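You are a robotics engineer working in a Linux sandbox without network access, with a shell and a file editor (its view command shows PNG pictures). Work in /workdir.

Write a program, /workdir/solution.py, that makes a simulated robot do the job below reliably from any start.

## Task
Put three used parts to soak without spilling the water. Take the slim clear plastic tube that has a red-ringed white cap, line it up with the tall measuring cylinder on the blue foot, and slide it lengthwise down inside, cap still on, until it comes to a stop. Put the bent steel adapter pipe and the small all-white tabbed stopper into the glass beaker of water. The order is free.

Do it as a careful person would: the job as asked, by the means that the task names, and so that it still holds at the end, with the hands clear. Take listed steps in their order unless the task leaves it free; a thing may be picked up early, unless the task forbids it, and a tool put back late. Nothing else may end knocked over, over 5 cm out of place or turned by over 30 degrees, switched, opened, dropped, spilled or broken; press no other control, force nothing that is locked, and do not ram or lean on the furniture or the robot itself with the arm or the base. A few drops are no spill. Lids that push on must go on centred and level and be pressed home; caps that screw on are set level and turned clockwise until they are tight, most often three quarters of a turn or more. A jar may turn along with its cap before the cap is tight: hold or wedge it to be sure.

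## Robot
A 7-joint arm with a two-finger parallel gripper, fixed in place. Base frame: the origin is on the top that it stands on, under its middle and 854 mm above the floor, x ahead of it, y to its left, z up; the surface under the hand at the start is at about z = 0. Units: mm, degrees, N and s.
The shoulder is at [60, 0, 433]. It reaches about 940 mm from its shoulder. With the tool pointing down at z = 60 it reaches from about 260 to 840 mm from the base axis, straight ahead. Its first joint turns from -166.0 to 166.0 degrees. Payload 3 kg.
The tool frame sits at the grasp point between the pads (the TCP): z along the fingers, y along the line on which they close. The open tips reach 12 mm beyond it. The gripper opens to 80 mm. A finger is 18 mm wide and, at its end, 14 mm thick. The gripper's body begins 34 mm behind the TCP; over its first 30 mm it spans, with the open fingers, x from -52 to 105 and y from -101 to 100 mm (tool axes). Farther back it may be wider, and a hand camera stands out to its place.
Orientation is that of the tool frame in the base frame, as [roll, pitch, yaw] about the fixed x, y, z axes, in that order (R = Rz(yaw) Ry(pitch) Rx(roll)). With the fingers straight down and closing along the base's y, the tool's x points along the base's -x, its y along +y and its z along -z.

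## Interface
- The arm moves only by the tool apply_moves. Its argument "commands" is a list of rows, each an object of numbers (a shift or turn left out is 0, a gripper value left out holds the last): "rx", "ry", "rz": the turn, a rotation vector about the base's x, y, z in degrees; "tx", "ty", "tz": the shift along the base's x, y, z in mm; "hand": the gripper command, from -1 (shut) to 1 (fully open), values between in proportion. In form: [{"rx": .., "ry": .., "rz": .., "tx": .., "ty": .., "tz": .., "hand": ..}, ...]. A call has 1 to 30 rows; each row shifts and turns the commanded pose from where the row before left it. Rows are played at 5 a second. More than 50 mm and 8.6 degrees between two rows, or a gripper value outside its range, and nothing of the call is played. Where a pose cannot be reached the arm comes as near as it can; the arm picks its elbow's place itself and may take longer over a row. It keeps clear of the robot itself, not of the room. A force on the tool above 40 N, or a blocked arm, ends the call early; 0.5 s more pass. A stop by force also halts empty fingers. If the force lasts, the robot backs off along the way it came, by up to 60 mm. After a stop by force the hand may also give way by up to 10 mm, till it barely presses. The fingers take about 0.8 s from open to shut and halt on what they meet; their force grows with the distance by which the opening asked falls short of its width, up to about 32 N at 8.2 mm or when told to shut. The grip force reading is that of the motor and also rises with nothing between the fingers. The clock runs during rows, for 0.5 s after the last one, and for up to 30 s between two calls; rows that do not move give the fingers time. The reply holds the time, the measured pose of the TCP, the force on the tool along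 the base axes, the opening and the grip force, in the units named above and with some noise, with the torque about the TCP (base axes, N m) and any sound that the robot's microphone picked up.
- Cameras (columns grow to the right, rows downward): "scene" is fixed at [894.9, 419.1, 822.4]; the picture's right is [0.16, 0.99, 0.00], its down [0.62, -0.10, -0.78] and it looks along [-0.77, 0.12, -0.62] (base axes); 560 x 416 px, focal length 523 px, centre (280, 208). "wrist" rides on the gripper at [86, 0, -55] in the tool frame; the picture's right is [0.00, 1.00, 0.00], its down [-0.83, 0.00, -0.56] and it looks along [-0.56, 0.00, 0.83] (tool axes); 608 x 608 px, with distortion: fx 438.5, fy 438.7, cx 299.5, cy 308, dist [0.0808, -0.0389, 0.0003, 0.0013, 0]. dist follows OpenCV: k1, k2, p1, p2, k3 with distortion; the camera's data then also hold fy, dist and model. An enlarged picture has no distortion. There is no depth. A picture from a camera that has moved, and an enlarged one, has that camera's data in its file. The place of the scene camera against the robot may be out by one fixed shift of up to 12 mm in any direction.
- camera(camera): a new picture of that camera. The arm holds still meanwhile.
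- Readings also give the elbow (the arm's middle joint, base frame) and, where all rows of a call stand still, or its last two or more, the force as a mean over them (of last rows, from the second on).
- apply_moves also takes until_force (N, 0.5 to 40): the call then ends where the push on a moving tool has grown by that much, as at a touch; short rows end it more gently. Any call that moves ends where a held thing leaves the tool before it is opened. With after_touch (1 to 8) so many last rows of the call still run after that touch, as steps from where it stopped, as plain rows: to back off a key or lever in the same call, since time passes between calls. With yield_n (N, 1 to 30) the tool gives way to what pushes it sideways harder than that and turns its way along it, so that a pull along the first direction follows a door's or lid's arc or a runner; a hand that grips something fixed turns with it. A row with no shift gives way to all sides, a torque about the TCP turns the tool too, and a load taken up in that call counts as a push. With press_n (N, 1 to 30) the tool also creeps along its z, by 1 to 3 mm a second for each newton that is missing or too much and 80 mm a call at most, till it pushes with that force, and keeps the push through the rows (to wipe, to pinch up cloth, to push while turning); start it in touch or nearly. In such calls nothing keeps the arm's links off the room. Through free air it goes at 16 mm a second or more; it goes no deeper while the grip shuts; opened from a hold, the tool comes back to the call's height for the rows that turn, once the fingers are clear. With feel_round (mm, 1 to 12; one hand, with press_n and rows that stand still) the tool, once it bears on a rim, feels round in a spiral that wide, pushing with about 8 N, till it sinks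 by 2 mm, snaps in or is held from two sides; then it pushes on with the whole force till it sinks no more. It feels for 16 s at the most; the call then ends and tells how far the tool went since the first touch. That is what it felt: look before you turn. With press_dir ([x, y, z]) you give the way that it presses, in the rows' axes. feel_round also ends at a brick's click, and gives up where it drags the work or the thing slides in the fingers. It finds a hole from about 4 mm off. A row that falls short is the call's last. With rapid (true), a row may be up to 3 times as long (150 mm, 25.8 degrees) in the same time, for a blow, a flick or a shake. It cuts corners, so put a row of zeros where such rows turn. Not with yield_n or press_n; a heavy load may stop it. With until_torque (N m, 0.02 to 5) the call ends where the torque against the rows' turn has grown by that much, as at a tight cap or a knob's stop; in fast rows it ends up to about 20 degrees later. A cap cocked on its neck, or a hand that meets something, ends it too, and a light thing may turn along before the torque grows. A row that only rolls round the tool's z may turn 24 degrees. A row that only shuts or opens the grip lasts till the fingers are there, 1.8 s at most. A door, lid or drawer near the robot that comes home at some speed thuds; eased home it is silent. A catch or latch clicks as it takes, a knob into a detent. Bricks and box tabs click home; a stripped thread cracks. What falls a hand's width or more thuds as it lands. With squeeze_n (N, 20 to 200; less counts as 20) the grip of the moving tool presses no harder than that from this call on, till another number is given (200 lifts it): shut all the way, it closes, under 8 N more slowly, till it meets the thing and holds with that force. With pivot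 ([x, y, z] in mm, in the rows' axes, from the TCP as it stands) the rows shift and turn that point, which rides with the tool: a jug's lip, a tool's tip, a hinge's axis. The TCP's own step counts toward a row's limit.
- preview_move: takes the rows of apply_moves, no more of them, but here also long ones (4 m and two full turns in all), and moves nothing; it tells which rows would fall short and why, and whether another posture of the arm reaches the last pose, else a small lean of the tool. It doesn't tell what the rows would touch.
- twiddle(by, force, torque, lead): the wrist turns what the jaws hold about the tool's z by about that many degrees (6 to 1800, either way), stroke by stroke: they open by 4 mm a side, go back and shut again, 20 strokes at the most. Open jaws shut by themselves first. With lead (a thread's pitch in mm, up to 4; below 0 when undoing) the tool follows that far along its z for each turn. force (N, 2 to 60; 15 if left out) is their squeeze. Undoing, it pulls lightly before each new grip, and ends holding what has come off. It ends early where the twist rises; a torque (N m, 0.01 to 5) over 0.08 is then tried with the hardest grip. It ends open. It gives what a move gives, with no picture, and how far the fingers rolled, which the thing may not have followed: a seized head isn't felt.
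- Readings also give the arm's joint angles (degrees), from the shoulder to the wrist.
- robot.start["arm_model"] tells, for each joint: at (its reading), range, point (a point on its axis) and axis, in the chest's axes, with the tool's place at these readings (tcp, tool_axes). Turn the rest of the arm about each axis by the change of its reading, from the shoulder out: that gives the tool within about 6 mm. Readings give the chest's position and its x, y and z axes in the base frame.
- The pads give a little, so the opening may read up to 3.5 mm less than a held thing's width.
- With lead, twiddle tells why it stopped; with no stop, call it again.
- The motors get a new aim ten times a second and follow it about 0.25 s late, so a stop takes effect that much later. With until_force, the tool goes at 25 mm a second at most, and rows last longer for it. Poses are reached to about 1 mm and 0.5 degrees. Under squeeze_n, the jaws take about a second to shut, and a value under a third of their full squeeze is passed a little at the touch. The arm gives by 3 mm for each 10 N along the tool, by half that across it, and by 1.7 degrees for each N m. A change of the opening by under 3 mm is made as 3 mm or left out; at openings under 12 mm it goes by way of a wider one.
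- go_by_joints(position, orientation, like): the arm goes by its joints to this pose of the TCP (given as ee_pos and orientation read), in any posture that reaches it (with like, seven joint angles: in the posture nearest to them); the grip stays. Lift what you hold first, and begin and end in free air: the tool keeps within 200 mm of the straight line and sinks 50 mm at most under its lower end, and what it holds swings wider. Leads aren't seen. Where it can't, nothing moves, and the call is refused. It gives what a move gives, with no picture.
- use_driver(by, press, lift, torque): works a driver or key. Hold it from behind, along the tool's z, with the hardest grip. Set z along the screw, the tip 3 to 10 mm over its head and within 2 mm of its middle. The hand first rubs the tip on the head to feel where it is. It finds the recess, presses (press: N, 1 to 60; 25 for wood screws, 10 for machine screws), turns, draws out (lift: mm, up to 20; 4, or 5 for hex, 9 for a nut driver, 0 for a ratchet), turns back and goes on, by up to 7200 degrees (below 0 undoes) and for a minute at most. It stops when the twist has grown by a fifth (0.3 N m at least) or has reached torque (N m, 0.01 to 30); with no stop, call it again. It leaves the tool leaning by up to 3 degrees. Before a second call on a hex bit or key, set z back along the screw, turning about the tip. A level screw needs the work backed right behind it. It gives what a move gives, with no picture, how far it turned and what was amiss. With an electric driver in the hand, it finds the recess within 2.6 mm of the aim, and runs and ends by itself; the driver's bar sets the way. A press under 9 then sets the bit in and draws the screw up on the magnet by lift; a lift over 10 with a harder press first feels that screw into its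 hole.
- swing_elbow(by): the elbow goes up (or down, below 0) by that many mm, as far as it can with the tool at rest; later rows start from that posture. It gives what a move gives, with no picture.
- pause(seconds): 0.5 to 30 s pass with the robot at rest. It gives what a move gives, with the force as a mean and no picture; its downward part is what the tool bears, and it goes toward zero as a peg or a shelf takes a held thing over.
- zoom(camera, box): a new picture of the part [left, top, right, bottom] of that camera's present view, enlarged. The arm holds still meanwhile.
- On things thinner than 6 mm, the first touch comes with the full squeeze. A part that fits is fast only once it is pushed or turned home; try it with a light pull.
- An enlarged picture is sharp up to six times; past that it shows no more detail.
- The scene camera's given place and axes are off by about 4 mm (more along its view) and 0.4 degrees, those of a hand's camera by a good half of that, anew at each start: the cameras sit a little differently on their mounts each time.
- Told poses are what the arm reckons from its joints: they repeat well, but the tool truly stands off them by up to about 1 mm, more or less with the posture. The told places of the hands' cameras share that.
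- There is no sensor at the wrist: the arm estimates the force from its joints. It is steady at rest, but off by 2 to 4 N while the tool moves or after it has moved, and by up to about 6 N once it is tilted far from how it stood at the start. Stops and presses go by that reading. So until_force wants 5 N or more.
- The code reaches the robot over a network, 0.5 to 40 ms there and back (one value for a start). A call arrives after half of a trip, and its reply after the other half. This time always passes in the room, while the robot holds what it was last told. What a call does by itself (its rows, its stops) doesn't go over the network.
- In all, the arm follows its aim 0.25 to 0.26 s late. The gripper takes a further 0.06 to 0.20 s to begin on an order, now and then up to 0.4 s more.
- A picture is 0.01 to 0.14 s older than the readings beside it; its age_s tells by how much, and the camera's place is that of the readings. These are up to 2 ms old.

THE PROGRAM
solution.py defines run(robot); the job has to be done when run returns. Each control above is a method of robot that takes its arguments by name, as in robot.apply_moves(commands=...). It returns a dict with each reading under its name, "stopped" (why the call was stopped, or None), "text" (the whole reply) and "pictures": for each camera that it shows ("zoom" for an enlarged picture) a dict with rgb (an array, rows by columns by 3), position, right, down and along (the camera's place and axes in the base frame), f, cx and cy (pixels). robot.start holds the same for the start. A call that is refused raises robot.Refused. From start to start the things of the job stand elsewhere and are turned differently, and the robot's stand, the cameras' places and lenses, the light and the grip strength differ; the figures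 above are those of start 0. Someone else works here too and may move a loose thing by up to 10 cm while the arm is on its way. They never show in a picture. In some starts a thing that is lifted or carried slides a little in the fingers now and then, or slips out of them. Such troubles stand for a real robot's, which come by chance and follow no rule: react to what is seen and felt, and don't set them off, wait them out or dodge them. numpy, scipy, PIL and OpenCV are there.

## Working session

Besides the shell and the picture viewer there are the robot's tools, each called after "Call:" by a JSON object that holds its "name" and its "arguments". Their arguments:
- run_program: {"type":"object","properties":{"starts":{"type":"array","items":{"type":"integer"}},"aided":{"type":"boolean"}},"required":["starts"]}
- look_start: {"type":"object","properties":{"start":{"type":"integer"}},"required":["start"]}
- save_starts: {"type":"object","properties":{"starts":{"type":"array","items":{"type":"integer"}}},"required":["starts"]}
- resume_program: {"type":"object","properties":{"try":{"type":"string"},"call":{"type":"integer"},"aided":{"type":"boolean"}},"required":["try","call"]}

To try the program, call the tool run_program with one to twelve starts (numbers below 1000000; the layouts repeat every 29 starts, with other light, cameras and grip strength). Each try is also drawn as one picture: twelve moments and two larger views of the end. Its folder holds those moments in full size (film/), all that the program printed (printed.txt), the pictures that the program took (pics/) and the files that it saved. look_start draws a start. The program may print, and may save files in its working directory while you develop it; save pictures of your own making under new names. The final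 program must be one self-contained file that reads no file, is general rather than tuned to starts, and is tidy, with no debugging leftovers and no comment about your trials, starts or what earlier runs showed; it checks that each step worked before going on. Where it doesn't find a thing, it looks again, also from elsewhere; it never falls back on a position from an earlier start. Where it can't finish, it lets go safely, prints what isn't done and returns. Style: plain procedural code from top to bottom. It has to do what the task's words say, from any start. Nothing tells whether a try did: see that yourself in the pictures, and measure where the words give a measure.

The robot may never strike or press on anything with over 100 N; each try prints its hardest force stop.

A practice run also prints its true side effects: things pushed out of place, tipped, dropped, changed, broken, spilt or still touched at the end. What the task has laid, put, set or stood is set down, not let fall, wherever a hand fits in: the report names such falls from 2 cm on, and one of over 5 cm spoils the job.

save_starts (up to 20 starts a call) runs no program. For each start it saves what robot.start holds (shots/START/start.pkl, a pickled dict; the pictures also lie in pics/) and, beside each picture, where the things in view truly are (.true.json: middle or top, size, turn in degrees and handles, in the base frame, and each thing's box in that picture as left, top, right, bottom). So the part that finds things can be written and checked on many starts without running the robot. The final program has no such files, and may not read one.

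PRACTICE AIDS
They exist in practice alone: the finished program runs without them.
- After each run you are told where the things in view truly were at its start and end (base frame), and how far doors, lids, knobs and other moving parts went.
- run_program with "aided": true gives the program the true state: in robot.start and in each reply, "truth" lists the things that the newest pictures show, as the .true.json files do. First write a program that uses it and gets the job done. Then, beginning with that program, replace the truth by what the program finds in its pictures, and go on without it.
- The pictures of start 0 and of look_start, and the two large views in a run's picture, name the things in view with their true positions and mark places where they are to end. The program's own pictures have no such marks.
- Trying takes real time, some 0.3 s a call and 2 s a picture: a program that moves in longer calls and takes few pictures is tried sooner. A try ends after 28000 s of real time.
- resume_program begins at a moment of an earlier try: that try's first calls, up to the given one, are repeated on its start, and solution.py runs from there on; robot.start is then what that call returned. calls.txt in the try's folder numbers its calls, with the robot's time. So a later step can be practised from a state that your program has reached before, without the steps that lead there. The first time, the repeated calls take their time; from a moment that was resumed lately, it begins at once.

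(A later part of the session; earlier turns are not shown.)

```bash
cd /workdir && cat src/e_job.py
```

```text
# ---------------------------------------------------------------- picking up

def grasp_on(point, way, lean, flip=1):
    """The pose with the fingertips astride a point, just off the bench and leaning towards way."""
    R = frame(way * np.sin(np.radians(lean)) - UP * np.cos(np.radians(lean)), flip * way)
    return at_height(point, BENCH + 1.5 + 12 * abs(R[2, 2]) + 9 * abs(R[2, 0])), R


def option_for(pose, cost, **notes):
    """Come down on a grasp from above; the way in slants where the reach is short."""
    p, R = pose
    inward = max(0.0, np.linalg.norm((p - SHOULDER)[:2]) - 800) / 3 * heading(bearing(p))
    return {"cost": cost, "poses": [(p + 70 * UP - inward, R), pose], "stretch": None, **notes}


def working_grasps(name, thing):
    """Grasps from which a part can go into its vessel: the long parts are taken by one end."""
    at, axes = thing["at"], thing["axes"]
    if name == "stopper":                           # held level, its thin rim can wedge in the pads' grooves
        return [option_for(grasp_on(at - heading(side) * 5 * np.sin(np.radians(lean)), heading(side), lean),
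                           2 * abs(abs(lean) - 32), release=25)
                for side, lean in product(bearing(at) + np.arange(0, 360, 15), (32, 39, 24, 14, -12))]
    if name == "tube":
        ends = [(at + (TABS - 4.5) * axes[:, 0], axes[:, 0], 0, 34, True)]
    else:
        ends = [(at + (LEG - 11) * axes[:, 0], -axes[:, 0], 0, 19, False),
                (at + (LEG - 20) * axes @ BEND, -axes @ BEND, 15, 28, False)]
    options = []
    for (point, way, cost, release, by_front), lean in product(ends, (30, 15, 0) if name == "tube" else (40, 25, 12, 0)):
        way = unit(way * (1, 1, 0))
        front = 12 * np.sin(np.radians(lean)) + 9 * np.cos(np.radians(lean)) if by_front else 0
        options.append(option_for(grasp_on(point - front * way, way, lean), cost + (30 - lean) / 2, release=release))
    return options


def shifting_grasps(name, thing):
    """Any grasps that will do to move a thing a little way over the bench."""
    at, axes = thing["at"], thing["axes"]
    if name == "cylinder":
        return [option_for((at - 24 * UP, grasp_on(at, heading(side), lean, flip)[1]), lean / 5)
                for side, lean, flip in product(bearing(at) + np.arange(0, 360, 30), (0, 30), (1, -1))]
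    if name == "stopper":                           # far out, the hand comes down short of it and then stretches
        way = heading(bearing(at))
        return working_grasps(name, thing) + [
            option_for(grasp_on(at - short * way, way, 38), 3 * short, stretch=(short - 3) * way)
            for short in (16, 20, 24)]
    if name == "tube":
        holds = [(axes[:, 0], along) for along in (35, 55, 75, 90)]
    else:
        holds = [(axes[:, 0], along) for along in (14, 25, 36)] + [(axes @ BEND, along) for along in (14, 26)]
    return [option_for(grasp_on(at + along * way, unit(way * (1, 1, 0)), lean, flip),
                       abs(lean) / 3 + np.linalg.norm(at + along * way - middle_of(name, thing)) / 5)
            for (way, along), lean, flip in product(holds, (-38, -25, -12, 0, 12, 25, 38), (1, -1))]


def touch_down(pose):
    """Lower the hand to a pose, or to just above what it meets before that; tell by how much it fell short."""
    p, R = pose
    if np.linalg.norm(tool_pose()[0] - p) > 40:
        settle_at((p + 32 * unit(tool_pose()[0] - p), R))
    stopped = slide_to(pose, 3, until_force=7)
    check_load()
    short = tool_pose()[0][2] - p[2]
    if stopped or short > 1.2:
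        slide_to((tool_pose()[0] + 2.5 * UP, R), 2)
    return short


def grab(name, plan):
    """Go to a planned grasp, make sure that the thing is still there, and shut the fingers on it."""
    set_opening(OPENING)
    travel(plan)
    if not confirm(name, take_picture()):
        raise Setback(f"the {name} is no longer where it was")
    if touch_down(plan["poses"][1]) > 7:
        raise Setback(f"the hand met something on its way down to the {name}")
    if plan["stretch"] is not None:
        slide_to((tool_pose()[0] + plan["stretch"], tool_pose()[1]), 1, until_force=10)
    set_opening(0, squeeze_n=20 if name == "stopper" else 200)
    least, most = WIDTHS[name]
    if not least < state["reading"]["width"] < most:
        set_opening(OPENING)
        raise Setback(f"the fingers missed the {name}")
    p, R = tool_pose()
    thing = state["things"].pop(name)
    held = {"name": name, "at": R.T @ (thing["at"] - p), "axes": R.T @ thing["axes"],
            "lay": thing["axes"], "taken": plan["poses"][:2]}
    if name in SLIDES:                              # the pads turn a long part in line and centre it
        nearest = np.argsort((balls_of(name, held)[:, :3] ** 2).sum(1))[:2]
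        line = np.subtract(*balls_of(name, held)[nearest, :3])
        held["axes"] = Rotation.align_vectors([line * (1, 0, 1)], [line])[0].as_matrix() @ held["axes"]
        held["at"][1] -= balls_of(name, held)[nearest[0], 1]
    state["held"] = held


def let_go(opening, lift):
    """Open the fingers this far, and lift the hand clear."""
    p, R = tool_pose()
    state["held"]["lay"] = R @ state["held"]["axes"]
    note_release()
    set_opening(opening)
    move_to((p + lift * UP, R), 9)


def put_back():
    """Lay what is in hand down again where it was taken from. The tube may hang askew, so it is drawn
    backwards as it sinks; it is let go of just over the bench, as pressing it down pries off its cap."""
    held = state["held"]
    above, (p, R) = held["taken"]
    place = (p + 3 * UP, R)
    if held["name"] == "tube":
        above, place = (p + 140 * UP + 45 * held["lay"][:, 0], R), (p + 13 * UP, R)
    height = above[0][2] if np.linalg.norm((tool_pose()[0] - above[0])[:2]) < 60 else TRAVEL + 15
    plan = first_in_reach(rank([{"cost": 0, "poses": [above, place]}], OPENING, None, (height,)))
    travel(plan or {"route": routes_to(above, height)[0]})
    slide_to(place, 4, until_force=20)
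    let_go(OPENING, 60)


def displaced(name, thing, offset, angle):
    """A thing turned about its middle and shifted."""
    middle = middle_of(name, thing)
    return {"at": middle + offset + turn(UP, angle) @ (thing["at"] - middle), "axes": turn(UP, angle) @ thing["axes"]}


def spots_near(name, distances, angles):
    """Bare spots to which a thing can be carried straight, as (cost, the thing there), best first."""
    thing, others = state["things"][name], obstacles(name)
    room_here = gap_between(balls_of(name, thing), others)
    spots = []
    for side, far, angle in product(range(0, 360, 30), distances, angles):
        way = [displaced(name, thing, share * far * heading(side), share * angle) for share in np.linspace(0.1, 1, 7)]
        room = [gap_between(balls_of(name, there), others) for there in way]
        litter, overhang = litter_round(name, way[-1]), off_bench(way[-1]["at"])
        if min(room) > min(12, room_here - 1) and room[-1] > 25 and litter < 0.35 and overhang < 30:
            spots.append((far / 10 + abs(angle) / 8 + 60 * litter + overhang / 2, way[-1]))
    return sorted(spots, key=lambda spot: spot[0])


def plan_carry(name, spots):
    """A plan to take a thing, lift it a little and set it down at one of these spots; or None."""
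    thing = state["things"][name]
    options = []
    for pick, (cost, there) in product(islice(rank(shifting_grasps(name, thing), OPENING, name), 10), spots):
        above, (p, R) = pick["poses"]
        spin = there["axes"] @ thing["axes"].T
        end = (there["at"] + spin @ (p - thing["at"]), spin @ R)
        lifted = p + 0.3 * (above[0] - p)
        options.append({"cost": cost + pick["cost"], "stretch": pick["stretch"],
                        "poses": [above, (p, R), (lifted, R), (at_height(end[0], lifted[2]), end[1]), end]})
    return first_in_reach(rank(options, OPENING, name))


def carry(name, plan):
    grab(name, plan)
    move_to(plan["poses"][2], 6)
    move_to(plan["poses"][3], 10)
    touch_down(plan["poses"][4])
    let_go(OPENING, 60)


def plan_grasp(name):
    """A plan to take a part so that it can go into its vessel; or None."""
    return first_in_reach(rank(working_grasps(name, state["things"][name]), OPENING, name))


def stand_cylinder_aside(name, spots):
    """Move the cylinder to where it best leaves the way free for taking a part, or for carrying that
    to one of these spots. With the tube in it, the cylinder could not be stood back."""
    locate("cylinder")
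    home, choices = state["things"]["cylinder"], []
    for cost, there in spots_near("cylinder", (100, 140, 180), (0,))[:20]:
        state["things"]["cylinder"] = there
        helps = (name != "tube" and plan_grasp(name)) or plan_carry(name, spots)
        state["things"]["cylinder"] = home
        if helps:
            to_beaker = np.linalg.norm((there["at"] - state["things"]["beaker"]["at"])[:2])
            choices.append((cost + helps["cost"] + max(0, 170 - to_beaker), there))
    plan = plan_carry("cylinder", choices)
    if not plan:
        raise Setback(f"there is no room to take the {name}")
    print(f"standing the cylinder aside to get at the {name}")
    state["home"] = home
    carry("cylinder", plan)


def stand_cylinder_back():
    if state["home"]:
        locate("cylinder")
        if np.linalg.norm(state["things"]["cylinder"]["at"] - state["home"]["at"]) > 20:
            plan = plan_carry("cylinder", [(0, state["home"])])
            if not plan:
                raise Setback("there is no way to stand the cylinder back")
            carry("cylinder", plan)
        state["home"] = None


def make_room(name):
    """Move a part to a spot nearby at which it can be taken properly, or the cylinder out of the way."""
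    near = spots_near(name, (40, 70, 100, 130), (0,) if name == "stopper" else (0, -40, 40, -90, 90))
    options = [dict(grasp, cost=cost + grasp["cost"] / 2, spot=i) for i, (cost, there) in enumerate(near)
               for grasp in working_grasps(name, there)[::9 if name == "stopper" else 1]]
    usable = {}
    for plan in islice(rank(options, OPENING, name), 120):
        usable.setdefault(plan["spot"], (plan["cost"], near[plan["spot"]][1]))
    spots = list(usable.values())
    plan = plan_carry(name, spots)
    if not plan and not state["home"] and "tube" not in state["done"]:
        stand_cylinder_aside(name, spots)
        if name != "tube" and plan_grasp(name):
            return
        plan = plan_carry(name, spots)
    if not plan:
        raise Setback(f"there is no room to take the {name}")
    print(f"moving the {name} to where it can be taken properly")
    carry(name, plan)
    stand_cylinder_back()


def pick_up(name):
    """Take a part so that it can go into its vessel, and lift it a little."""
    for _ in range(4):
        check_vessels(locate(name)[0])
        plan = plan_grasp(name)
        if plan:
            grab(name, plan)
            held = state["held"]
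            held.update(release=plan["release"], grasped=dict(held))
            if name == "tube":
                held["grasped"]["looks"] = barrel_detail(fine_detail(take_picture()), held)
            move_to(plan["poses"][0], 12)
            measure_held(take_picture())
            return
        make_room(name)
    raise Setback(f"there is no room to take the {name}")


# ---------------------------------------------------------------- putting in

def hanging_poses(down, centre):
    """Tool rotations that point the held part's line (in tool axes) straight down, with the offset of its point."""
    upright = frame(down, np.array([0.0, 0.0, 1.0]))
    for side in range(0, 360, 15):
        R = frame(-UP, heading(side)) @ upright.T
        yield R, R @ centre


def cylinder_options():
    """Ways to hold the tube upright: first with its tip over the cylinder, then with its tabs on the rim."""
    held = state["held"]
    rim = state["things"]["cylinder"]["at"] + UP
    return [{"cost": 0, "poses": [(rim + height * UP - offset, R) for height in (TIP + 20, TABS)]}
            for R, offset in hanging_poses(held["axes"][:, 0], held["at"])]


def beaker_options():
    """Ways to lower the held part into the middle of the beaker, each as deep as the hand allows."""
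    held = state["held"]
    rim = state["things"]["beaker"]["at"]
    balls = balls_of(held["name"], held)
    if held["name"] == "stopper":
        rotations = [frame(lean * heading(bearing(rim)) - UP, heading(side))
                     for side, lean in product(range(0, 360, 20), (0, 0.3))]
        offsets = [np.zeros(3)] * len(rotations)
    else:
        top, bottom = sorted((balls[0, :3], balls[-1, :3]), key=np.linalg.norm)
        rotations, offsets = zip(*[pose for lean, share in product((0, 8, 16), (0.3, 0.45)) for pose in hanging_poses(
            turn((0, 1, 0), -lean) @ (bottom - top), 0.75 * (top + share * (bottom - top)) + 0.25 * held["at"])])
    glass = balls_of("beaker", state["things"]["beaker"])
    options = []
    for R, offset in zip(rotations, offsets):
        hang = (balls[:, 3] - balls[:, :3] @ R[2]).max()
        levels = np.arange(rim[2] + hang + 20, BENCH + 5 + hang, -2.0)
        positions = np.array([at_height(rim - offset, z) for z in levels])
        fits = hand_gap(positions, np.array([R] * len(levels)), held["release"], glass) > 3
        depth = np.cumprod(fits).sum() - 1
        if depth > 0 and levels[depth] - hang < rim[2] - 5:
            options.append({"cost": levels[depth] - hang, "poses": [(positions[0], R), (positions[depth], R)]})
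    return options


def approach(vessel, list_options, heights):
    """Bring the held part over a vessel's mouth and give the plan's poses. There is a new plan if the
    part slides on the way, and a new look if the beaker is not seen under it."""
    in_place = False
    for _ in range(4):
        if not in_place:
            picture, _ = locate(vessel)
            measure_held(picture)
            check_vessels(picture)
        plan = first_in_reach(rank(list_options(), state["held"]["release"], vessel, heights))
        if not plan:
            raise Setback(f"there is no way to the {vessel}'s mouth")
        travel(plan)
        settle_at(plan["poses"][0])
        picture = take_picture()
        in_place = vessel == "cylinder" or confirm(vessel, picture)
        if not measure_held(picture) and in_place:
            return plan["poses"]
    raise Setback(f"the {state['held']['name']} cannot be lined up with the {vessel}")


def hang_tube():
    """Slide the held tube down into the cylinder until its tabs bear on the rim. If it catches on the way in,
    it is tried where the mouth is likeliest to be: further off if its tip caught than if its shoulder did."""
    aside, ahead = (offsets.ravel() for offsets in grid(14, 1.0))
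    distances = np.hypot(aside[:, None] - aside, ahead[:, None] - ahead)
    for _ in range(2):
        (above, R), (home, _) = approach("cylinder", cylinder_options, (TRAVEL + 15,))
        chance = np.exp(-(aside / 4) ** 2 - (ahead / 7) ** 2)
        for _ in range(6):
            best = ((distances < 3.3) @ chance).argmax()
            shift = frame(UP, R[:, 1]) @ (aside[best], ahead[best], 0)
            settle_at((above + shift, R))
            stopped = (slide_to((home + shift / 2 + 7 * UP, R), 4, until_force=7)
                       or slide_to((home + shift / 2 - 8 * UP, R), 0.8, until_force=6))
            check_load()
            short = tool_pose()[0][2] - home[2]
            if stopped and short < 16:
                slide_to((tool_pose()[0] + UP, R), 1)
                let_go(state["held"]["release"], 50)
                return
            print("the tube did not go home; drawing it out again")
            move_to((at_height(tool_pose()[0], above[2]), R), 10)
            if not stopped or measure_held(take_picture()):
                break
            fitting = (distances[best] > 10) == (short > TIP - TABS - 8)
            chance *= np.where(distances[best] < 3.3, 0.01, np.where(fitting, 1, 0.03))
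    raise Setback("the tube does not go into the cylinder")


def dips_into_beaker():
    """Is the lowest bit of the held part within the beaker?"""
    measure_held(take_picture())
    p, R = tool_pose()
    balls = balls_of(state["held"]["name"], state["held"])
    lowest = min(p + balls[:, :3] @ R.T - state["things"]["beaker"]["at"], key=lambda ball: ball[2])
    return lowest[2] < 8 and np.linalg.norm(lowest[:2]) < RIMS["beaker"] - 2


def lower_into_beaker():
    """Lower the held part as far into the beaker as the hand can go, and let go of it there."""
    for _ in range(2):
        above, inside = approach("beaker", beaker_options, (LOW, 260, TRAVEL))
        slide_to(inside, 4, until_force=7)
        check_load()
        if tool_pose()[0][2] < inside[0][2] + 15 and dips_into_beaker():
            let_go(state["held"]["release"], above[0][2] - inside[0][2])
            return
        print(f"the {state['held']['name']} caught on the beaker; lifting it again")
        move_to(above, 10)
    raise Setback(f"the {state['held']['name']} does not go into the beaker")


# ---------------------------------------------------------------- the job

def clear_hand():
    """Have the hand empty, open and above everything."""
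    if state["held"] and state["reading"]["width"] < 4:
        note_release()
    if state["held"]:
        put_back()
    rise()
    set_opening(80)


def soak(name):
    """Put one part into its vessel, beginning anew after a setback. True once it is seen in there."""
    for attempt in range(ATTEMPTS + 1):
        try:
            clear_hand()
            stand_cylinder_back()
            way = state["things"][name]["at"] - state["things"][VESSELS[name]]["at"]
            if attempt and np.linalg.norm(way[:2]) < 42:
                if arrived(name):
                    return True
                print(f"the {name} is not in the {VESSELS[name]}")
            if attempt == ATTEMPTS:
                break
            pick_up(name)
            if name == "tube":
                hang_tube()
            else:
                lower_into_beaker()
        except Lost as loss:
            print(loss)
            break
        except Setback as setback:
            print(setback)
    return False


def run(robot):
    state["robot"], state["reading"] = robot, robot.start
    learn_arm(robot.start)
    learn_camera(robot.start)
    try:
        survey()
        for name in 2 * list(VESSELS):
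            if name not in state["done"] and soak(name):
                print(f"the {name} is in the {VESSELS[name]}")
                state["done"].add(name)
                del state["things"][name]
        clear_hand()
        stand_cylinder_back()
    except Setback as setback:
        print(setback)
    for name in VESSELS:
        if name not in state["done"]:
            print(f"not done: the {name} is not in the {VESSELS[name]}")
```

```bash
cd /workdir && cat src/c_cam.py src/d_cal.py src/d_match.py
```

```text
# ---------------------------------------------------------------- pictures

def camera_axes(picture):
    return np.column_stack([picture["right"], picture["down"], picture["along"]])


def learn_camera(start):
    p, R = tool_pose()
    picture = start["pictures"]["wrist"]
    state["camera"] = R.T @ (picture["position"] - p), R.T @ camera_axes(picture)


def camera_pose(picture, mount=None):
    """Where the wrist camera truly was, given how it sits on its mount (a shift and a turn)."""
    mount = state["mount"] if mount is None else mount
    axes = camera_axes(picture)
    return (picture["position"] + axes @ mount[:3],
            axes @ Rotation.from_rotvec(mount[3:], degrees=True).as_matrix())


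def take_picture():
    """A picture from the wrist at rest, freed of its distortion."""
    call("pause", seconds=0.5)
    check_load()
    picture = dict(call("camera", camera="wrist")["pictures"]["wrist"], tool=tool_pose(), width=state["reading"]["width"])
    if "dist" in picture:
        f, cx, cy = picture["f"], picture["cx"], picture["cy"]
        lens = np.array([[f, 0, cx], [0, picture.get("fy", f), cy], [0, 0, 1]])
        ideal = np.array([[f, 0, cx], [0, f, cy], [0, 0, 1]])
        size = picture["rgb"].shape[1::-1]
        maps = cv2.initUndistortRectifyMap(lens, np.array(picture["dist"], float), None, ideal, size, cv2.CV_32FC1)
        picture["rgb"] = cv2.remap(picture["rgb"], *maps, cv2.INTER_CUBIC, borderMode=cv2.BORDER_REPLICATE)
    return picture


def project(picture, points):
    """The pixels at which points of the base frame show."""
    position, axes = camera_pose(picture)
    local = (points - position) @ axes
    return picture["f"] * local[..., :2] / np.maximum(local[..., 2:], 1) + (picture["cx"], picture["cy"])


def rays_of(picture, pixels, mount=None):
    """The camera's place and its lines of sight through these pixels."""
    position, axes = camera_pose(picture, mount)
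    local = np.column_stack([(pixels - (picture["cx"], picture["cy"])) / picture["f"], np.ones(len(pixels))])
    return position, local @ axes.T / np.linalg.norm(local, axis=1, keepdims=True)


def open_view(picture):
    """A mask of the pixels that show the room, not the fingers or the border."""
    mask = np.zeros(picture["rgb"].shape[:2], np.uint8)
    mask[14:-14, 14:-14] = 255
    half = picture["width"] / 2
    p, R = picture["tool"]
    for side in (-1, 1):
        corners = np.array(list(product((-13, 13), (side * (half - 4), side * (half + 28)), (-45, 15))))
        cv2.fillConvexPoly(mask, cv2.convexHull(project(picture, p + corners @ R.T).astype(np.int32)), 0)
    return mask


def enlarge(picture, point, reach):
    """A new, enlarged picture of all within reach of a point."""
    size = np.array(picture["rgb"].shape[1::-1])
    half = min(reach * picture["f"] / np.linalg.norm(point - picture["position"]), size.min() / 2)
    centre = np.clip(project(picture, point), half, size - half)
    reply = call("zoom", camera="wrist", box=[*(centre - half).tolist(), *(centre + half).tolist()])
    return dict(reply["pictures"]["zoom"], tool=picture["tool"], width=picture["width"])


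def viewpoint(point, height, lean, side, spin, aside=0):
    """The tool's pose for a look at a point: the line of sight leans towards the heading side,
    the picture's lower edge lies towards the heading spin, and the point is aside of its middle."""
    sight = unit(np.tan(np.radians(lean)) * heading(side) - UP)
    axes = frame(sight, heading(spin + 90))
    axes = turn(axes[:, 1], aside) @ axes
    R = axes @ state["camera"][1].T
    return point + sight * (height - point[2]) / sight[2] - R @ state["camera"][0], R


def go_and_look(point, heights):
    """A picture of a point from above, or None. A part in hand stays low, over the bench and out of the way."""
    held, outward, asides = state["held"], bearing(point), [0]
    if held:
        asides = [aside for aside in (-19, 19) if aside * middle_of(held["name"], held)[1] > -60]
    options = []
    for height, lean, spin, aside in product(heights, (0, 12, 24, 36), range(-135, 136, 45), asides):
        pose = viewpoint(point, height, lean, outward, outward + spin, aside)
        options.append({"cost": lean / 2 + height / 8 + (off_bench(pose[0]) / 4 if held else 0), "poses": [pose]})
    ways = ((LOW,) if held else ()) + (TRAVEL - 60, TRAVEL + 20, TRAVEL + 100)
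    plan = first_in_reach(rank(options, state["reading"]["width"], None, ways))
    if not plan:
        return None
    travel(plan)
    raise_elbow()
    return take_picture()


def sweep(bearings, height, reach):
    """Go round the robot with the hand turned this way and that, and yield a picture at each stop."""
    here = bearing(tool_pose()[0])
    for i, side in enumerate(sorted(bearings, reverse=bool(here > np.mean(bearings)))):
        point = SHOULDER + reach * heading(side)
        options = [{"cost": abs(spin - 60 * (-1) ** i) / 2 + abs(lean - 12),
                    "poses": [viewpoint(point, height, lean, side, side + spin)]}
                   for spin, lean in product(range(-90, 91, 30), (12, 22))]
        plan = first_in_reach(rank(options, state["reading"]["width"], None))
        if plan:
            travel(plan)
            raise_elbow()
            yield take_picture()


# ---------------------------------------------------------------- marks that show in two pictures

def marks_in(picture):
    """The pixels and the descriptions of a picture's marks."""
    sift = cv2.SIFT_create(contrastThreshold=0.012, enable_precise_upscale=True)
    keys, codes = sift.detectAndCompute(cv2.cvtColor(picture["rgb"], cv2.COLOR_RGB2GRAY), open_view(picture))
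    return np.array([key.pt for key in keys]).reshape(-1, 2), codes if keys else np.zeros((0, 128), np.float32)


def pair_up(marks, others):
    """The places, in each of two lists, of the marks that are in both."""
    found = cv2.BFMatcher().knnMatch(marks[1], others[1], 2) if min(len(marks[0]), len(others[0])) > 2 else []
    matches = [best for best, second in found if best.distance < 0.75 * second.distance]
    return marks[0][[m.queryIdx for m in matches]], others[0][[m.trainIdx for m in matches]]


def robust_fit(misses_of, guess, usual, spreads):
    """The values, of about their usual size, that leave the least misses; stray misses count for little."""
    for spread in spreads:
        def misfit(values):
            misses = misses_of(values) / spread
            return np.concatenate([np.sign(misses) * np.sqrt(np.log1p(misses ** 2)), values / usual])
        guess = least_squares(misfit, guess, x_scale=usual).x
    return guess


def crossings(pairs, mount):
    """Where the two lines of sight of each mark meet, and by how many pixels they miss each other."""
    points, misses = [], []
    for first, pixels, second, others in pairs:
        (p, u), (q, v) = rays_of(first, pixels, mount), rays_of(second, others, mount)
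        normal = np.cross(u, v)
        square = (normal ** 2).sum(1) + 1e-12
        far = (np.cross(q - p, v) * normal).sum(1) / square
        points.append(p + far[:, None] * u)
        misses.append(normal @ (q - p) / np.sqrt(square) * first["f"] / np.maximum(far, 100))
    return np.vstack(points), np.concatenate(misses)


def calibrate(pictures):
    """Find how the camera sits on its mount, and give the places of the marks that told it."""
    pairs = []
    for (first, marks), (second, other_marks) in combinations(zip(pictures, map(marks_in, pictures)), 2):
        pixels, others = pair_up(marks, other_marks)
        points, misses = crossings([(first, pixels, second, others)], np.zeros(6))
        good = (np.abs(misses) < 10) & (points[:, 2] > -1000) & (points[:, 2] < 400)
        if good.sum() > 5:
            pairs.append((first, pixels[good], second, others[good]))
    if not pairs:
        return np.zeros((0, 3))
    state["mount"] = robust_fit(lambda mount: crossings(pairs, mount)[1], np.zeros(6),
                                np.array([1.5, 1.5, 2.0, 0.2, 0.2, 0.2]), (3.0, 1.0, 0.4))
    points, misses = crossings(pairs, state["mount"])
    return points[np.abs(misses) < 0.7]


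# ---------------------------------------------------------------- patterns in pictures

def grid(reach, cell):
    steps = np.arange(-int(reach / cell), int(reach / cell) + 1) * cell
    return np.meshgrid(steps, steps)


def flatten(picture, origin, axes, reach, cell):
    """The picture laid out on the plane through origin with these x and y axes, and where it has any."""
    u, v = grid(reach, cell)
    pixels = project(picture, origin + u[..., None] * axes[:, 0] + v[..., None] * axes[:, 1]).astype(np.float32)
    blur = 0.4 * cell * picture["f"] / np.linalg.norm(origin - picture["position"])
    rgb = cv2.GaussianBlur(picture["rgb"].astype(np.float32), (0, 0), max(blur, 0.3))
    seen = cv2.remap(open_view(picture), pixels, None, cv2.INTER_NEAREST) > 0
    return cv2.remap(rgb, pixels, None, cv2.INTER_LINEAR, borderMode=cv2.BORDER_REPLICATE), seen


def ramp(values, low, high):
    return np.clip((values - low) / (high - low), 0, 1)


def cues(rgb, cell):
    """Layers from 0 to 1 that hardly depend on the light. "faint" and "bold" are complex: an edge
    of that strength with its direction, as a doubled angle."""
    log = np.log(cv2.GaussianBlur(rgb, (0, 0), 0.7) + 10)
    slope = (cv2.Sobel(log, -1, 1, 0) + 1j * cv2.Sobel(log, -1, 0, 1)) / 8
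    slant, steep = (slope ** 2).mean(2), (np.abs(slope) ** 2).mean(2)
    pale = log.min(2)
    ground = cv2.erode(pale, np.ones((2 * int(11 / cell) + 1,) * 2, np.uint8))
    for _ in range(int(40 / cell)):                 # it grows back into all but small pale spots
        ground = np.minimum(cv2.dilate(ground, None), pale)
    thin = np.ones((2 * int(2 / cell) + 3,) * 2, np.uint8)
    red, green, blue = log.transpose(2, 0, 1)
    return {"faint": slant / (steep + 0.018 ** 2), "bold": slant / (steep + 0.07 ** 2),
            "busy": steep / (steep + 0.07 ** 2), "white": ramp(pale - ground, 0.03, 0.16),
            "line": ramp(cv2.morphologyEx(green, cv2.MORPH_BLACKHAT, thin), 0.05, 0.6),
            "red": ramp(red - 2 * green + blue, 0.2, 0.7), "blue": ramp(blue - red, 0.25, 0.55)}


def pattern(name, u, v, cell):
    """What a thing looks like from above. Each test is (cue, region, direction across its edges,
    the mean that fails it, the mean that is usual)."""
    radius, outward, side = np.hypot(u, v), np.arctan2(v, u), np.abs(v)
    if name in RIMS:
        off = radius - RIMS[name]
        return [("line", np.abs(off) < max(0.8, 0.6 * cell), 0, 0.05, 0.7), ("faint", np.abs(off) < 1 + cell, outward, 0, 0.8),
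                ("line", np.abs(off - 5.5) < 1.5, 0, 1, 0)]
    if name == "foot":
        return [("blue", np.abs(radius - 22) < 6, 0, 0, 0.8), ("blue", np.abs(radius - 44) < 6, 0, 0.6, 0)]
    if name == "stopper":
        return [("white", radius < 9.5, 0, 0.1, 0.85), ("white", np.abs(radius - 18) < 3.5, 0, 0.35, 0),
                ("faint", np.abs(radius - 9.5) < 1 + cell, outward, -0.6, 0.7),
                ("busy", np.abs(radius - 27) < 7, 0, 0.5, 0), ("red", radius < 24, 0, 0.03, 0)]
    if name == "tube":
        barrel = (u > 18) & (u < 100)
        return [("red", (np.abs(u) < 5) & (side < 8.5), 0, 0.1, 0.9),
                ("red", (np.abs(np.abs(u) - 15) < 7) & (side < 9), 0, 0.3, 0),
                ("white", (np.abs(u - 11) < 5) & (side < 7), 0, -0.5, 0.8),
                ("faint", barrel & (np.abs(side - BARREL) < 0.4 + 0.6 * cell), np.pi / 2, -0.05, 0.6),
                ("busy", (u < 60) & (u > -25) & (np.abs(side - 26) < 6), 0, 0.7, 0)]
    corner = ARC * np.tan(np.pi / 8)                # the adapter: two straight legs joined by an arc
    swept = np.clip(np.arctan2(corner - u, ARC - v), 0, np.pi / 4)
    du, dv = u - corner, v - ARC
    aside = np.abs(du * np.sin(swept) + dv * np.cos(swept) + ARC)
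    along = corner + np.abs(du * np.cos(swept) - dv * np.sin(swept))
    across, flanged = np.pi / 2 - swept, swept > np.pi / 8
    pipe = (along < LEG - 3) & (aside < PIPE + 0.5)
    brim = (np.abs(along - LEG + 2) < 2.5) & (aside > PIPE + 1.5) & (aside < 11)
    return [("bold", pipe & flanged, across, 0.05, 0.65), ("bold", pipe & ~flanged, across, 0.05, 0.65),
            ("busy", brim & flanged, 0, -1, 0.7), ("busy", brim & ~flanged, 0, 2.5, 0),
            ("busy", (np.abs(along - LEG - 5 - 3 * cell) < 5) & (aside < 7), 0, 1, 0),
            ("busy", (along < LEG - 6) & (np.abs(aside - 13 - 4 * cell) < 6), 0, 0.6, 0)]


def fuse(pictures, origin, axes, reach, cell):
    """The cues on a plane, as a mean over the pictures that show each place."""
    total, count = {}, 0
    for picture in pictures:
        rgb, seen = flatten(picture, origin, axes, reach, cell)
        count = count + seen
        for cue, layer in cues(rgb, cell).items():
            total[cue] = total.get(cue, 0) + layer * seen
    return {cue: layer / np.maximum(count, 1) for cue, layer in total.items()}


def match(name, layers, cell, turns):
    """For each cell: how well the thing fits with its reference point there, and at which of the turns."""
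    u, v = grid(SPANS[name], cell)
    rows, columns = layers["busy"].shape
    edge = len(u) // 2
    size = [fft.next_fast_len(n + edge) for n in (rows, columns)]
    spectra = {cue: fft.fft2(layers[cue].astype(np.complex64), size) for cue, *_ in pattern(name, u, v, cell)}
    scores = np.ones((len(turns), rows, columns), np.float32)
    for score, (angle, mirror) in zip(scores, turns):
        c, s, _ = heading(angle)
        for cue, region, across, bad, usual in pattern(name, c * u + s * v, mirror * (c * v - s * u), cell):
            kernel = region / max(region.sum(), 1)
            if np.iscomplexobj(layers[cue]):
                kernel = kernel * np.exp(-2j * (np.radians(angle) + mirror * across))
            mean = fft.ifft2(spectra[cue] * fft.fft2(kernel[::-1, ::-1].astype(np.complex64), size))
            score *= np.maximum((mean.real[edge:edge + rows, edge:edge + columns] - bad) / (usual - bad), 0)
    return scores.max(0), scores.argmax(0)


def candidates(name, pictures, centre, reach, cell, turns=None, count=1):
    """The places within reach of a centre where a thing fits best, as things with a "score"."""
    turns = turns or TURNS.get(name, [(0, 1)])
    origin, wide = at_height(centre, LEVELS[name]), reach + SPANS[name]
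    scores, which = match(name, fuse(pictures, origin, np.eye(3), wide, cell), cell, turns)
    u, v = grid(wide, cell)
    scores[(np.hypot(u, v) > reach) | ((origin[0] + u < 165) & (origin[1] + v < 230))] = -1      # or under the robot
    found = []
    for _ in range(count):
        best = np.unravel_index(scores.argmax(), scores.shape)
        angle, mirror = turns[which[best]]
        found.append({"at": origin + (u[best], v[best], 0), "axes": frame(mirror * UP, heading(angle)),
                      "score": float(scores[best])})
        scores[np.hypot(u - u[best], v - v[best]) < 45] = -1
    return found


def refine(name, picture, rough):
    """The best fit in a close picture near a rough one."""
    if name not in TURNS:
        return candidates(name, [picture], rough["at"], 14, 0.3)[0]
    better = candidates(name, [picture], rough["at"], 16, 1.0)[0]
    angle = np.degrees(np.arctan2(better["axes"][1, 0], better["axes"][0, 0]))
    turns = [(angle + change, better["axes"][2, 2]) for change in np.arange(-5, 5.1, 1)]
    return candidates(name, [picture], better["at"], 5, 0.5, turns)[0]
```

```bash
cd /workdir && cat src/d_find.py src/d_held.py
```

```text
# ---------------------------------------------------------------- the lie of the land

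def tall_points(first, second):
    """Points that stand well above the bench, from two pictures that were taken side by side."""
    eye, other_eye = camera_pose(first)[0], camera_pose(second)[0]
    axes, base, cell = frame(UP, other_eye - eye), np.linalg.norm(other_eye - eye), 1.5
    (left, seen), (right, also_seen) = (flatten(picture, at_height(eye, 0), axes, 750, cell) for picture in (first, second))
    left, right = (cv2.cvtColor(rgb, cv2.COLOR_RGB2GRAY) for rgb in (left, right))
    matcher = cv2.StereoSGBM_create(-16, 96, 7, 400, 1600, 1, 0, 15, 100, 1)
    shift = matcher.compute(left.astype(np.uint8), right.astype(np.uint8)) / 16
    rows, columns = np.indices(shift.shape)
    also_seen = also_seen[rows, np.clip(columns - shift.astype(int), 0, len(shift) - 1)]
    edge = np.abs(cv2.Sobel(np.log(cv2.GaussianBlur(left, (0, 0), 1) + 10), -1, 1, 0)) > 0.3
    good = edge & (shift > 0) & (cv2.erode((seen & also_seen).astype(np.uint8), np.ones((11, 11))) > 0)
    u, v = grid(750, cell)
    ground = at_height(eye, 0) + np.column_stack([u[good], v[good]]) @ axes[:, :2].T
    points = eye + (ground - eye) * (base / (base + cell * shift[good]))[:, None]
    return points[points[:, 2] > 150]


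def posts_under(points):
    """Columns of balls that stand for whatever is tall, apart from the vessels."""
    for vessel in RIMS:
        points = points[np.linalg.norm((points - state["things"][vessel]["at"])[:, :2], axis=1) > 60]
    cells = np.round(points[:, :2] / 25)
    groups = [points[(cells == cell).all(1)] for cell in np.unique(cells, axis=0)]
    tops = np.array([(*group[:, :2].mean(0), np.percentile(group[:, 2], 80)) for group in groups if len(group) > 15])
    posts = []
    for top in tops:
        height = tops[np.linalg.norm((tops - top)[:, :2], axis=1) < 80, 2].max()
        posts += [(top[0], top[1], z, 18) for z in np.arange(height - 8, 40, -35)]
    return np.array(posts).reshape(-1, 4)


def chart(pairs):
    """Note from pairs of pictures where the things are, what stands tall and where there is bare bench."""
    pictures = [picture for pair in pairs for picture in pair]
    marks = calibrate(pictures)
    state["things"] = {name: sightings(name, pictures, *WORKSPACE)[0] for name in NAMES}
    state["posts"] = posts_under(np.vstack([tall_points(*pair) for pair in pairs]))

    marks = marks[np.abs(marks[:, 2]) < 30]
    marks = marks[cKDTree(marks).query_ball_point(marks, 40, return_length=True) > 5]
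    places = [thing["at"] for name, thing in state["things"].items() if thing["score"] > ROUGH[name]]
    under_robot = [SHOULDER + 100 * heading(side) for side in (0, 120, 240)]
    state["outline"] = ConvexHull(np.vstack([marks, *places, *under_robot])[:, :2]).equations

    centre, reach = WORKSPACE
    busy = fuse(pictures, centre, np.eye(3), reach, 2.0)["busy"] > 0.2
    litter = centre[:2] + np.dstack(grid(reach, 2.0))[busy]
    known = np.vstack([balls_of(name, thing) for name, thing in state["things"].items()])
    state["litter"] = cKDTree(litter[cKDTree(known[:, :2]).query(litter)[0] > 20])


def survey():
    """Look over the bench, with a small step aside at each stop so that heights can be told."""
    pairs = []
    for picture in sweep(*SWEEPS[0]):
        p, R = tool_pose()
        slide_to((p + 50 * unit(np.multiply(picture["right"], (1, 1, 0))), R), 25)
        if np.linalg.norm(tool_pose()[0] - p) > 40:
            pairs.append((picture, take_picture()))
    if not pairs:
        raise Setback("there is no way to look over the bench")
    chart(pairs)
    for name in RIMS:
        if state["things"][name]["score"] < ROUGH[name]:
            locate(name)


def off_bench(point):
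    """How far a point lies outside the part of the bench that is known to be there."""
    return max(0.0, (state["outline"] @ (point[0], point[1], 1)).max())


def litter_round(name, thing):
    """The largest share of the ground round any bit of a thing that was not bare in the survey."""
    return state["litter"].query_ball_point(balls_of(name, thing)[:, :2], 35, return_length=True).max() / 960


# ---------------------------------------------------------------- finding things

def sightings(name, pictures, centre, reach, count=1):
    """The likeliest places of a thing, best first. The cylinder is told by its rim or by its foot."""
    found = candidates(name, pictures, centre, reach, 2.0, count=count)
    if name == "cylinder":
        found += [dict(foot, at=at_height(foot["at"], LEVELS[name]))
                  for foot in candidates("foot", pictures, centre, reach, 2.0, count=count)]
    return sorted(found, key=lambda thing: -thing["score"])


def new_places(name, pictures, centre, reach):
    """Where a thing that has gone astray may be. What was there all along counts for little."""
    found = sightings(name, pictures, centre, reach, 12)
    others = np.vstack([balls_of(other, thing) for other, thing in state["things"].items() if other != name])
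    for thing in found:
        free = (np.linalg.norm(others[:, :2] - thing["at"][:2], axis=1) - others[:, 3]).min() > 3
        thing["score"] *= free / (1 + (litter_round(name, thing) / 0.15) ** 2)
    return sorted((thing for thing in found if thing["score"] > ROUGH[name] / 3), key=lambda thing: -thing["score"])[:3]


def close_look(name, guess):
    """Go to a guess and measure the thing if it is there. Give the picture, and if so its enlargement."""
    picture = go_and_look(middle_of(name, guess), (280, 450) if state["held"] and name == "beaker" else (450,))
    if picture:
        rough = sightings(name, [picture], guess["at"], 30)[0]
        zoomed = enlarge(picture, middle_of(name, rough), 1.15 * SPANS[name])
        found = refine(name, zoomed, rough)
        if found["score"] > SURE[name]:
            state["things"][name] = found
            return picture, zoomed
    return picture, None


def places_to_try(name, picture):
    """Yield places for a missing thing: first near where it was, then from all over the bench."""
    last = state["things"][name]["at"]
    if picture:
        yield from new_places(name, [picture], last, 240)
    picture = go_and_look(last, (560,))
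    if picture:
        yield from new_places(name, [picture], last, 240)
    for stops in SWEEPS:
        print(f"searching the bench for the {name}")
        pictures = list(sweep(*stops))
        if pictures:
            yield from new_places(name, pictures, *WORKSPACE)


def locate(name):
    """Measure a thing from close by, wherever it is now. Give the picture and its enlargement."""
    picture, zoomed = close_look(name, state["things"][name])
    if zoomed:
        return picture, zoomed
    for guess in places_to_try(name, picture):
        picture, zoomed = close_look(name, guess)
        if zoomed:
            print(f"found the {name} at another place")
            return picture, zoomed
    raise Lost(f"the {name} is nowhere to be seen")


def check_vessels(picture):
    """Measure anew any vessel that a picture shows away from its place."""
    for name in RIMS:
        seen = sightings(name, [picture], state["things"][name]["at"], 130)[0]
        if seen["score"] > ROUGH[name] and apart(name, seen, state["things"][name]) > 18:
            close_look(name, seen)


def confirm(name, picture):
    """With the hand just over a thing: is it still where it was measured? The hand may shade or hide it,
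    so it also counts as there if a new look has borne out a place that was doubted before."""
    thing, least = state["things"][name], SURE[name] / 3
    if name == "beaker":                            # only a share of its rim is in view
        _, shown = flatten(picture, thing["at"], np.eye(3), 36, 1.0)
        least = 0.3 * shown[np.abs(np.hypot(*grid(36, 1.0)) - RIMS[name]) < 1].mean() ** 2 - 0.02
    seen = refine(name, picture, thing)
    if seen["score"] > least and np.linalg.norm(seen["at"] - thing["at"]) < {"beaker": 15, "tube": 13}.get(name, 7):
        return True
    doubted = state["doubted"].pop(name, None)
    if doubted and doubted is not thing and apart(name, doubted, thing) < 5:
        return True
    state["doubted"][name] = thing
    return False


def share_inside(name, zoomed):
    """The share of its vessel's mouth that has the look of a part: red, white or the warm hue of steel."""
    height, reach = (8, 14) if name == "tube" else (-35, 26)
    rgb, _ = flatten(zoomed, state["things"][VESSELS[name]]["at"] + height * UP, np.eye(3), reach, 0.25)
    mouth = np.hypot(*grid(reach, 0.25)) < reach
    if name == "tube":
        return cues(rgb, 0.25)["red"][mouth].mean()
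    log = np.log(cv2.GaussianBlur(rgb, (0, 0), 2) + 10)[mouth]
    red, _, blue = (log - np.median(log, axis=0)).T
    return np.mean(blue > 0.2 if name == "stopper" else (red - blue > 0.12) & (blue < 0.1))


def arrived(name):
    """Look into a part's vessel: is the part there?"""
    return share_inside(name, locate(VESSELS[name])[1]) > SHOWS[name]


# ---------------------------------------------------------------- the part in hand

def fine_detail(picture):
    """A picture with a further layer that holds its edges and its print."""
    layers = cues(picture["rgb"].astype(np.float32), 0.5)
    ink = layers["line"] - cv2.GaussianBlur(layers["line"], (0, 0), 4)
    detail = np.dstack([layers["bold"].real, layers["bold"].imag, 2 * ink]) * (open_view(picture) > 0)[..., None]
    return dict(picture, detail=detail.astype(np.float32))


def barrel_detail(picture, held, margins=(0, 0)):
    """The detail on that side of the held tube's barrel which the camera sees, in cells of 0.25 mm."""
    u, v = np.meshgrid(np.arange(24 - margins[0], 86 + margins[0], 0.25), np.arange(-7 - margins[1], 7 + margins[1], 0.25))
    p, R = picture["tool"]
    points = p + (held["at"] + np.dstack([u, v, np.full(u.shape, BARREL - 1)]) @ held["axes"].T) @ R.T
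    return cv2.remap(picture["detail"], project(picture, points).astype(np.float32), None, cv2.INTER_LINEAR)


def track_tube(held, picture):
    """Where the tube lies in the fingers, told by the looks that it had at the grasp, and how well that fits."""
    picture, margins = fine_detail(picture), np.array([16.0, 2.5])

    def trial(tilt, drop):
        R = turn((0, 1, 0), tilt)
        there = {"at": R @ (held["at"] + drop * held["axes"][:, 2]), "axes": R @ held["axes"]}
        likeness = cv2.matchTemplate(barrel_detail(picture, there, margins), held["looks"], cv2.TM_CCORR_NORMED)
        _, best, _, place = cv2.minMaxLoc(likeness)
        there["at"] += there["axes"][:, :2] @ (0.25 * np.array(place) - margins)
        return best - np.hypot(tilt / 2, drop) / 500, tilt, drop, there

    best = trial(0, 0)
    if best[0] < 0.7:
        for changes in (product(range(-96, 31, 3), range(-16, 17, 2)), product(range(-3, 4), repeat=2),
                        product(np.linspace(-0.8, 0.8, 5), repeat=2)):
            best = max([trial(best[1] + tilt, best[2] + drop) for tilt, drop in changes], key=lambda tried: tried[0])
    return best[3], best[0]


def adapter_strokes(side):
    """The starts and the ends of short strokes along the edges that show on one side of the adapter."""
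    length = np.arange(1 - LEG, LEG - 5, 1.5)[:, None]
    swept = np.clip(length / ARC + np.pi / 8, 0, np.pi / 4)
    way, normal = np.hstack([-np.cos(swept), np.sin(swept), 0 * swept]), np.hstack([np.sin(swept), np.cos(swept), 0 * swept])
    middle = (ARC * np.tan(np.pi / 8), ARC, 0) - ARC * normal + (length - ARC * (swept - np.pi / 8)) * way
    half = np.radians(np.arange(0, 181, 10))[:, None]
    lines = [middle + PIPE * normal, middle - PIPE * normal]
    for centre, radius, across in (((LEG, 0, 0), PIPE, normal[0]), (LEG * BEND, FLANGE, normal[-1]),
                                   ((LEG - 3.5) * BEND, FLANGE, normal[-1])):
        lines.append(centre + radius * (np.cos(half) * across + side * np.sin(half) * UP))
    return np.vstack([line[:-1] for line in lines]), np.vstack([line[1:] for line in lines])


def track_adapter(held, picture):
    """Where the adapter lies in the fingers, told by its outline, and how well that fits."""
    edges = cues(picture["rgb"].astype(np.float32), 0.5)["faint"] * (open_view(picture) > 0)
    edges = np.dstack([edges.real, edges.imag]).astype(np.float32)
    strokes = adapter_strokes(-np.sign(held["axes"][2, 2]))
    p, R = picture["tool"]

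    def places(moves):                              # a move is a shift along its own axes and a turn about the TCP
        turns = Rotation.from_rotvec(moves[:, 3:], degrees=True)
        return turns.apply(held["at"] + moves[:, :3] @ held["axes"].T), turns.as_matrix() @ held["axes"]

    def fits(moves, blur):
        at, axes = places(moves)
        starts, ends = (project(picture, p + (at[:, None] + ends @ axes.transpose(0, 2, 1)) @ R.T) for ends in strokes)
        seen = cv2.remap(cv2.GaussianBlur(edges, (0, 0), blur), np.float32(starts + ends) / 2, None, cv2.INTER_LINEAR)
        agreement = -(seen @ (1, 1j) * np.exp(-2j * np.angle((ends - starts) @ (1, 1j)))).real
        return agreement.mean(1) - np.linalg.norm(moves / (300, 60, 200, 300, 500, 100), axis=1)

    moves = np.array(list(product(range(-16, 17, 2), [0], range(-12, 13, 2), [0], range(-45, 46, 3), [0.0])))
    moves = moves[np.argsort(-fits(moves, 2.5))[:40]]
    chance = np.random.default_rng(0)
    for size in np.linspace(1, 0.3, 8):
        tries = moves[:, None] + size * chance.normal(size=(40, 60, 6)) * (1.2, 0.6, 1.2, 2, 2, 0.7)
        tries[:, 0] = moves
        scores = fits(tries.reshape(-1, 6), 1.0).reshape(40, 60)
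        moves = tries[range(40), scores.argmax(1)]
    at, axes = places(moves[[scores.max(1).argmax()]])
    return {"at": at[0], "axes": axes[0]}, scores.max()


def measure_held(picture):
    """Bring the place of a long part in the fingers up to date; tell how far it has slid since last time."""
    held = state["held"]
    name = held["name"]
    if name not in SLIDES:
        return 0
    there, fit = (track_tube if name == "tube" else track_adapter)(held["grasped"], picture)
    if fit < FITS[name]:
        raise Setback(f"the {name} has shifted too far in the fingers")
    slide = apart(name, there, held)
    if slide < SLIDES[name]:
        return 0
    print(f"the {name} has slid by {slide:.0f} mm in the fingers")
    held.update(there)
    return slide
```

```bash
cd /workdir && ls runs/038_start121 && grep -n "tube\|forced\|plan none" runs/038_start121/notes.txt | head -40; ls old; diff <(cat old/src_*/b_arm.py 2>/dev/null | head -300) src/b_arm.py | head -60
```

```text
calls.txt
film
film.png
notes.txt
pics
printed.txt
solution.py
6:39 chart ['cylinder 0.73 [ 0. -1.]', 'beaker 0.47 [2. 0.]', 'stopper 1.21 [1. 1.]', 'adapter 0.46 [0.6 2.5]', 'tube 0.42 [ 2. -1.]'] 144 [-1.2   2.3  -2.28 -0.24  0.22 -0.14]
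8:65 fit tube 1.03 [ 0.5 -0.5] rough 0.82 cam z 450
9:65 plan none
11:65 >> moving the tube to where it can be taken properly
12:84 fit tube 1.20 [1.  0.5] rough 1.03 cam z 167
15:99 MOVED tube [596.0, 202.0, 11.0] 179.0 -> [596.0, 202.0, 8.0] 179.0 92 apply_moves tool [595.6, 176.6, 19.7]
17:106 fit tube 0.71 [-3.1  0.2] rough 0.67 cam z 451
19:120 fit tube 0.64 [-3.1  0.2] rough 0.71 cam z 171
20:128 MOVED tube [596.0, 202.0, 8.0] 179.0 -> [591.0, 203.0, 9.0] 176.0 92 apply_moves tool [594.5, 271.3, 12.7]
21:130 SLID tube [57.  1. 37.] [23. -1. 71.] z 82.0 w 16.6
22:132 track tube 0.36 slide 76.6 [array([ 1.6, -0.2, -0.8]), array([ 52.9,   1.3, -49.9])]
23:132 >> the tube has slid by 77 mm in the fingers
24:132 >> forced put-back
26:145 SLID tube [24. -1. 71.] [46.  1. 55.] z 41.5 w 16.4
27:146 SLID tube [46.  1. 55.] [52.  1. 47.] z 26.5 w 16.4
28:147 MOVED tube [590.0, 202.0, 12.0] 179.0 -> [590.0, 201.0, 8.0] 177.0 92 apply_moves tool [592.8, 270.5, 26.6]
30:157 fit tube 0.69 [-3.6  0.1] rough 0.6 cam z 450
32:166 fit tube 0.64 [-3.6  0.6] rough 0.69 cam z 172
33:172 MOVED tube [590.0, 201.0, 8.0] 177.0 -> [586.0, 202.0, 8.0] 176.0 92 apply_moves tool [590.6, 270.8, 12.6]
34:176 track tube 0.79 slide 1.3 [array([0.5, 0.2, 0.9]), array([0.5, 0.7, 0.8])]
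37:186 track tube 0.67 slide 1.4 [array([-0.4,  1.4,  1. ]), array([0.8, 1.1, 0.6])]
38:186 forced error [np.int64(7)]
39:186 plan none
42:205 MOVED tube [586.0, 200.0, 21.0] 175.0 -> [586.0, 199.0, 8.0] 175.0 92 apply_moves tool [590.7, 269.2, 25.7]
44:215 fit tube 0.66 [-4.2  0.2] rough 0.6 cam z 450
46:223 fit tube 0.62 [-3.2  0.2] rough 0.66 cam z 172
47:230 MOVED tube [586.0, 199.0, 8.0] 175.0 -> [579.0, 200.0, 8.0] 173.0 92 apply_moves tool [587.7, 268.6, 12.4]
48:234 track tube 0.73 slide 0.0 [array([ 0.9, -1.9,  0.2]), array([ 0.9, -1.9,  0.2])]
51:241 track tube 0.7 slide 1.0 [array([-0.5, -1.3,  1.6]), array([ 0.2, -1.3,  0.9])]
52:241 forced error [np.int64(7)]
53:241 plan none
56:261 MOVED tube [582.0, 199.0, 21.0] 173.0 -> [582.0, 197.0, 8.0] 173.0 92 apply_moves tool [589.2, 267.6, 26.9]
58:270 fit tube 0.59 [-3.6  0.7] rough 0.6 cam z 450
60:279 fit tube 0.59 [-3.1  0.7] rough 0.59 cam z 172
61:286 MOVED tube [582.0, 197.0, 8.0] 173.0 -> [576.0, 198.0, 8.0] 171.0 92 apply_moves tool [586.8, 267.1, 12.4]
62:289 track tube 0.76 slide 0.4 [array([-0.3, -0.9,  0.8]), array([-0.5, -1.2,  0.7])]
65:296 track tube 0.64 slide 0.5 [array([-0.9, -0.5, -0.4]), array([-0.9, -0.7,  0.1])]
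66:296 forced error [np.int64(7)]
67:296 plan none
70:315 >> MOVED tube [577.0, 197.0, 23.0] 171.0 -> [577.0, 196.0, 8.0] 171.0 92 apply_moves tool [587.4, 267.1, 26.6]
src_0356
src_aided
73,76c73,80
<     if state["held"]:
<         for ball in balls_of(state["held"]["name"], state["held"]):
<             apart = np.linalg.norm(local - ball[:3], axis=2) - ball[3] - balls[near, 3]
<             gap = np.minimum(gap, apart.min(1, initial=60))
---
>     held = state["held"]
>     if held:
>         load = [(ball[:3], ball[3]) for ball in balls_of(held["name"], held)]
>         if held["name"] == "tube":                  # it may swing down at any time
>             load += [(held["at"] - depth * rotations[:, None, 2], 5) for depth in (40, 80, TIP)]
>         for centre, radius in load:
>             room = np.linalg.norm(local - centre, axis=2) - radius - balls[near, 3]
>             gap = np.minimum(gap, room.min(1, initial=60))
89,90c93,94
<         apart = np.linalg.norm(centre[:, None] - balls[:, :3], axis=2) - balls[:, 3] - radius
<         gap = min(gap, apart.min(), centre[:, 2].min() - radius - 40)
---
>         room = np.linalg.norm(centre[:, None] - balls[:, :3], axis=2) - balls[:, 3] - radius
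>         gap = min(gap, room.min(), centre[:, 2].min() - radius - 40)
271,300d274
< # ---------------------------------------------------------------- the arm and what is in its way
< 
< def learn_arm(start):
<     model = start["arm_model"]
<     chest = np.array(start["chest axes"])
<     state["arm"] = {"at": np.array(model["at"]), "range": np.array(model["range"]).T,
<                     "point": np.array(model["point"]) @ chest + start["chest position"],
<                     "axis": np.array([unit(a @ chest) for a in np.array(model["axis"])]),
<                     "tool": tool_pose()}
< 
< 
< def forward(joints):
<     """For rows of joint angles: the tool's positions and rotations, the joints' points and axes."""
<     arm = state["arm"]
<     R = np.tile(np.eye(3), (len(joints), 1, 1))
<     shift = np.zeros((len(joints), 3))
<     points, axes = [], []
<     for j in range(7):
<         points.append(R @ arm["point"][j] + shift)
<         axes.append(R @ arm["axis"][j])
<         change = (joints[:, j, None] - arm["at"][j]) * arm["axis"][j]
<         R = R @ Rotation.from_rotvec(change, degrees=True).as_matrix()
<         shift = points[-1] - R @ arm["point"][j]
<     return R @ arm["tool"][0] + shift, R @ arm["tool"][1], np.stack(points, 1), np.stack(axes, 1)
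< 
< 
< def solve_joints(joints, positions, rotations):
<     """Follow to nearby poses with the least joint motion, as the arm does; also give the miss."""
<     low, high = state["arm"]["range"]
<     for _ in range(12):
```

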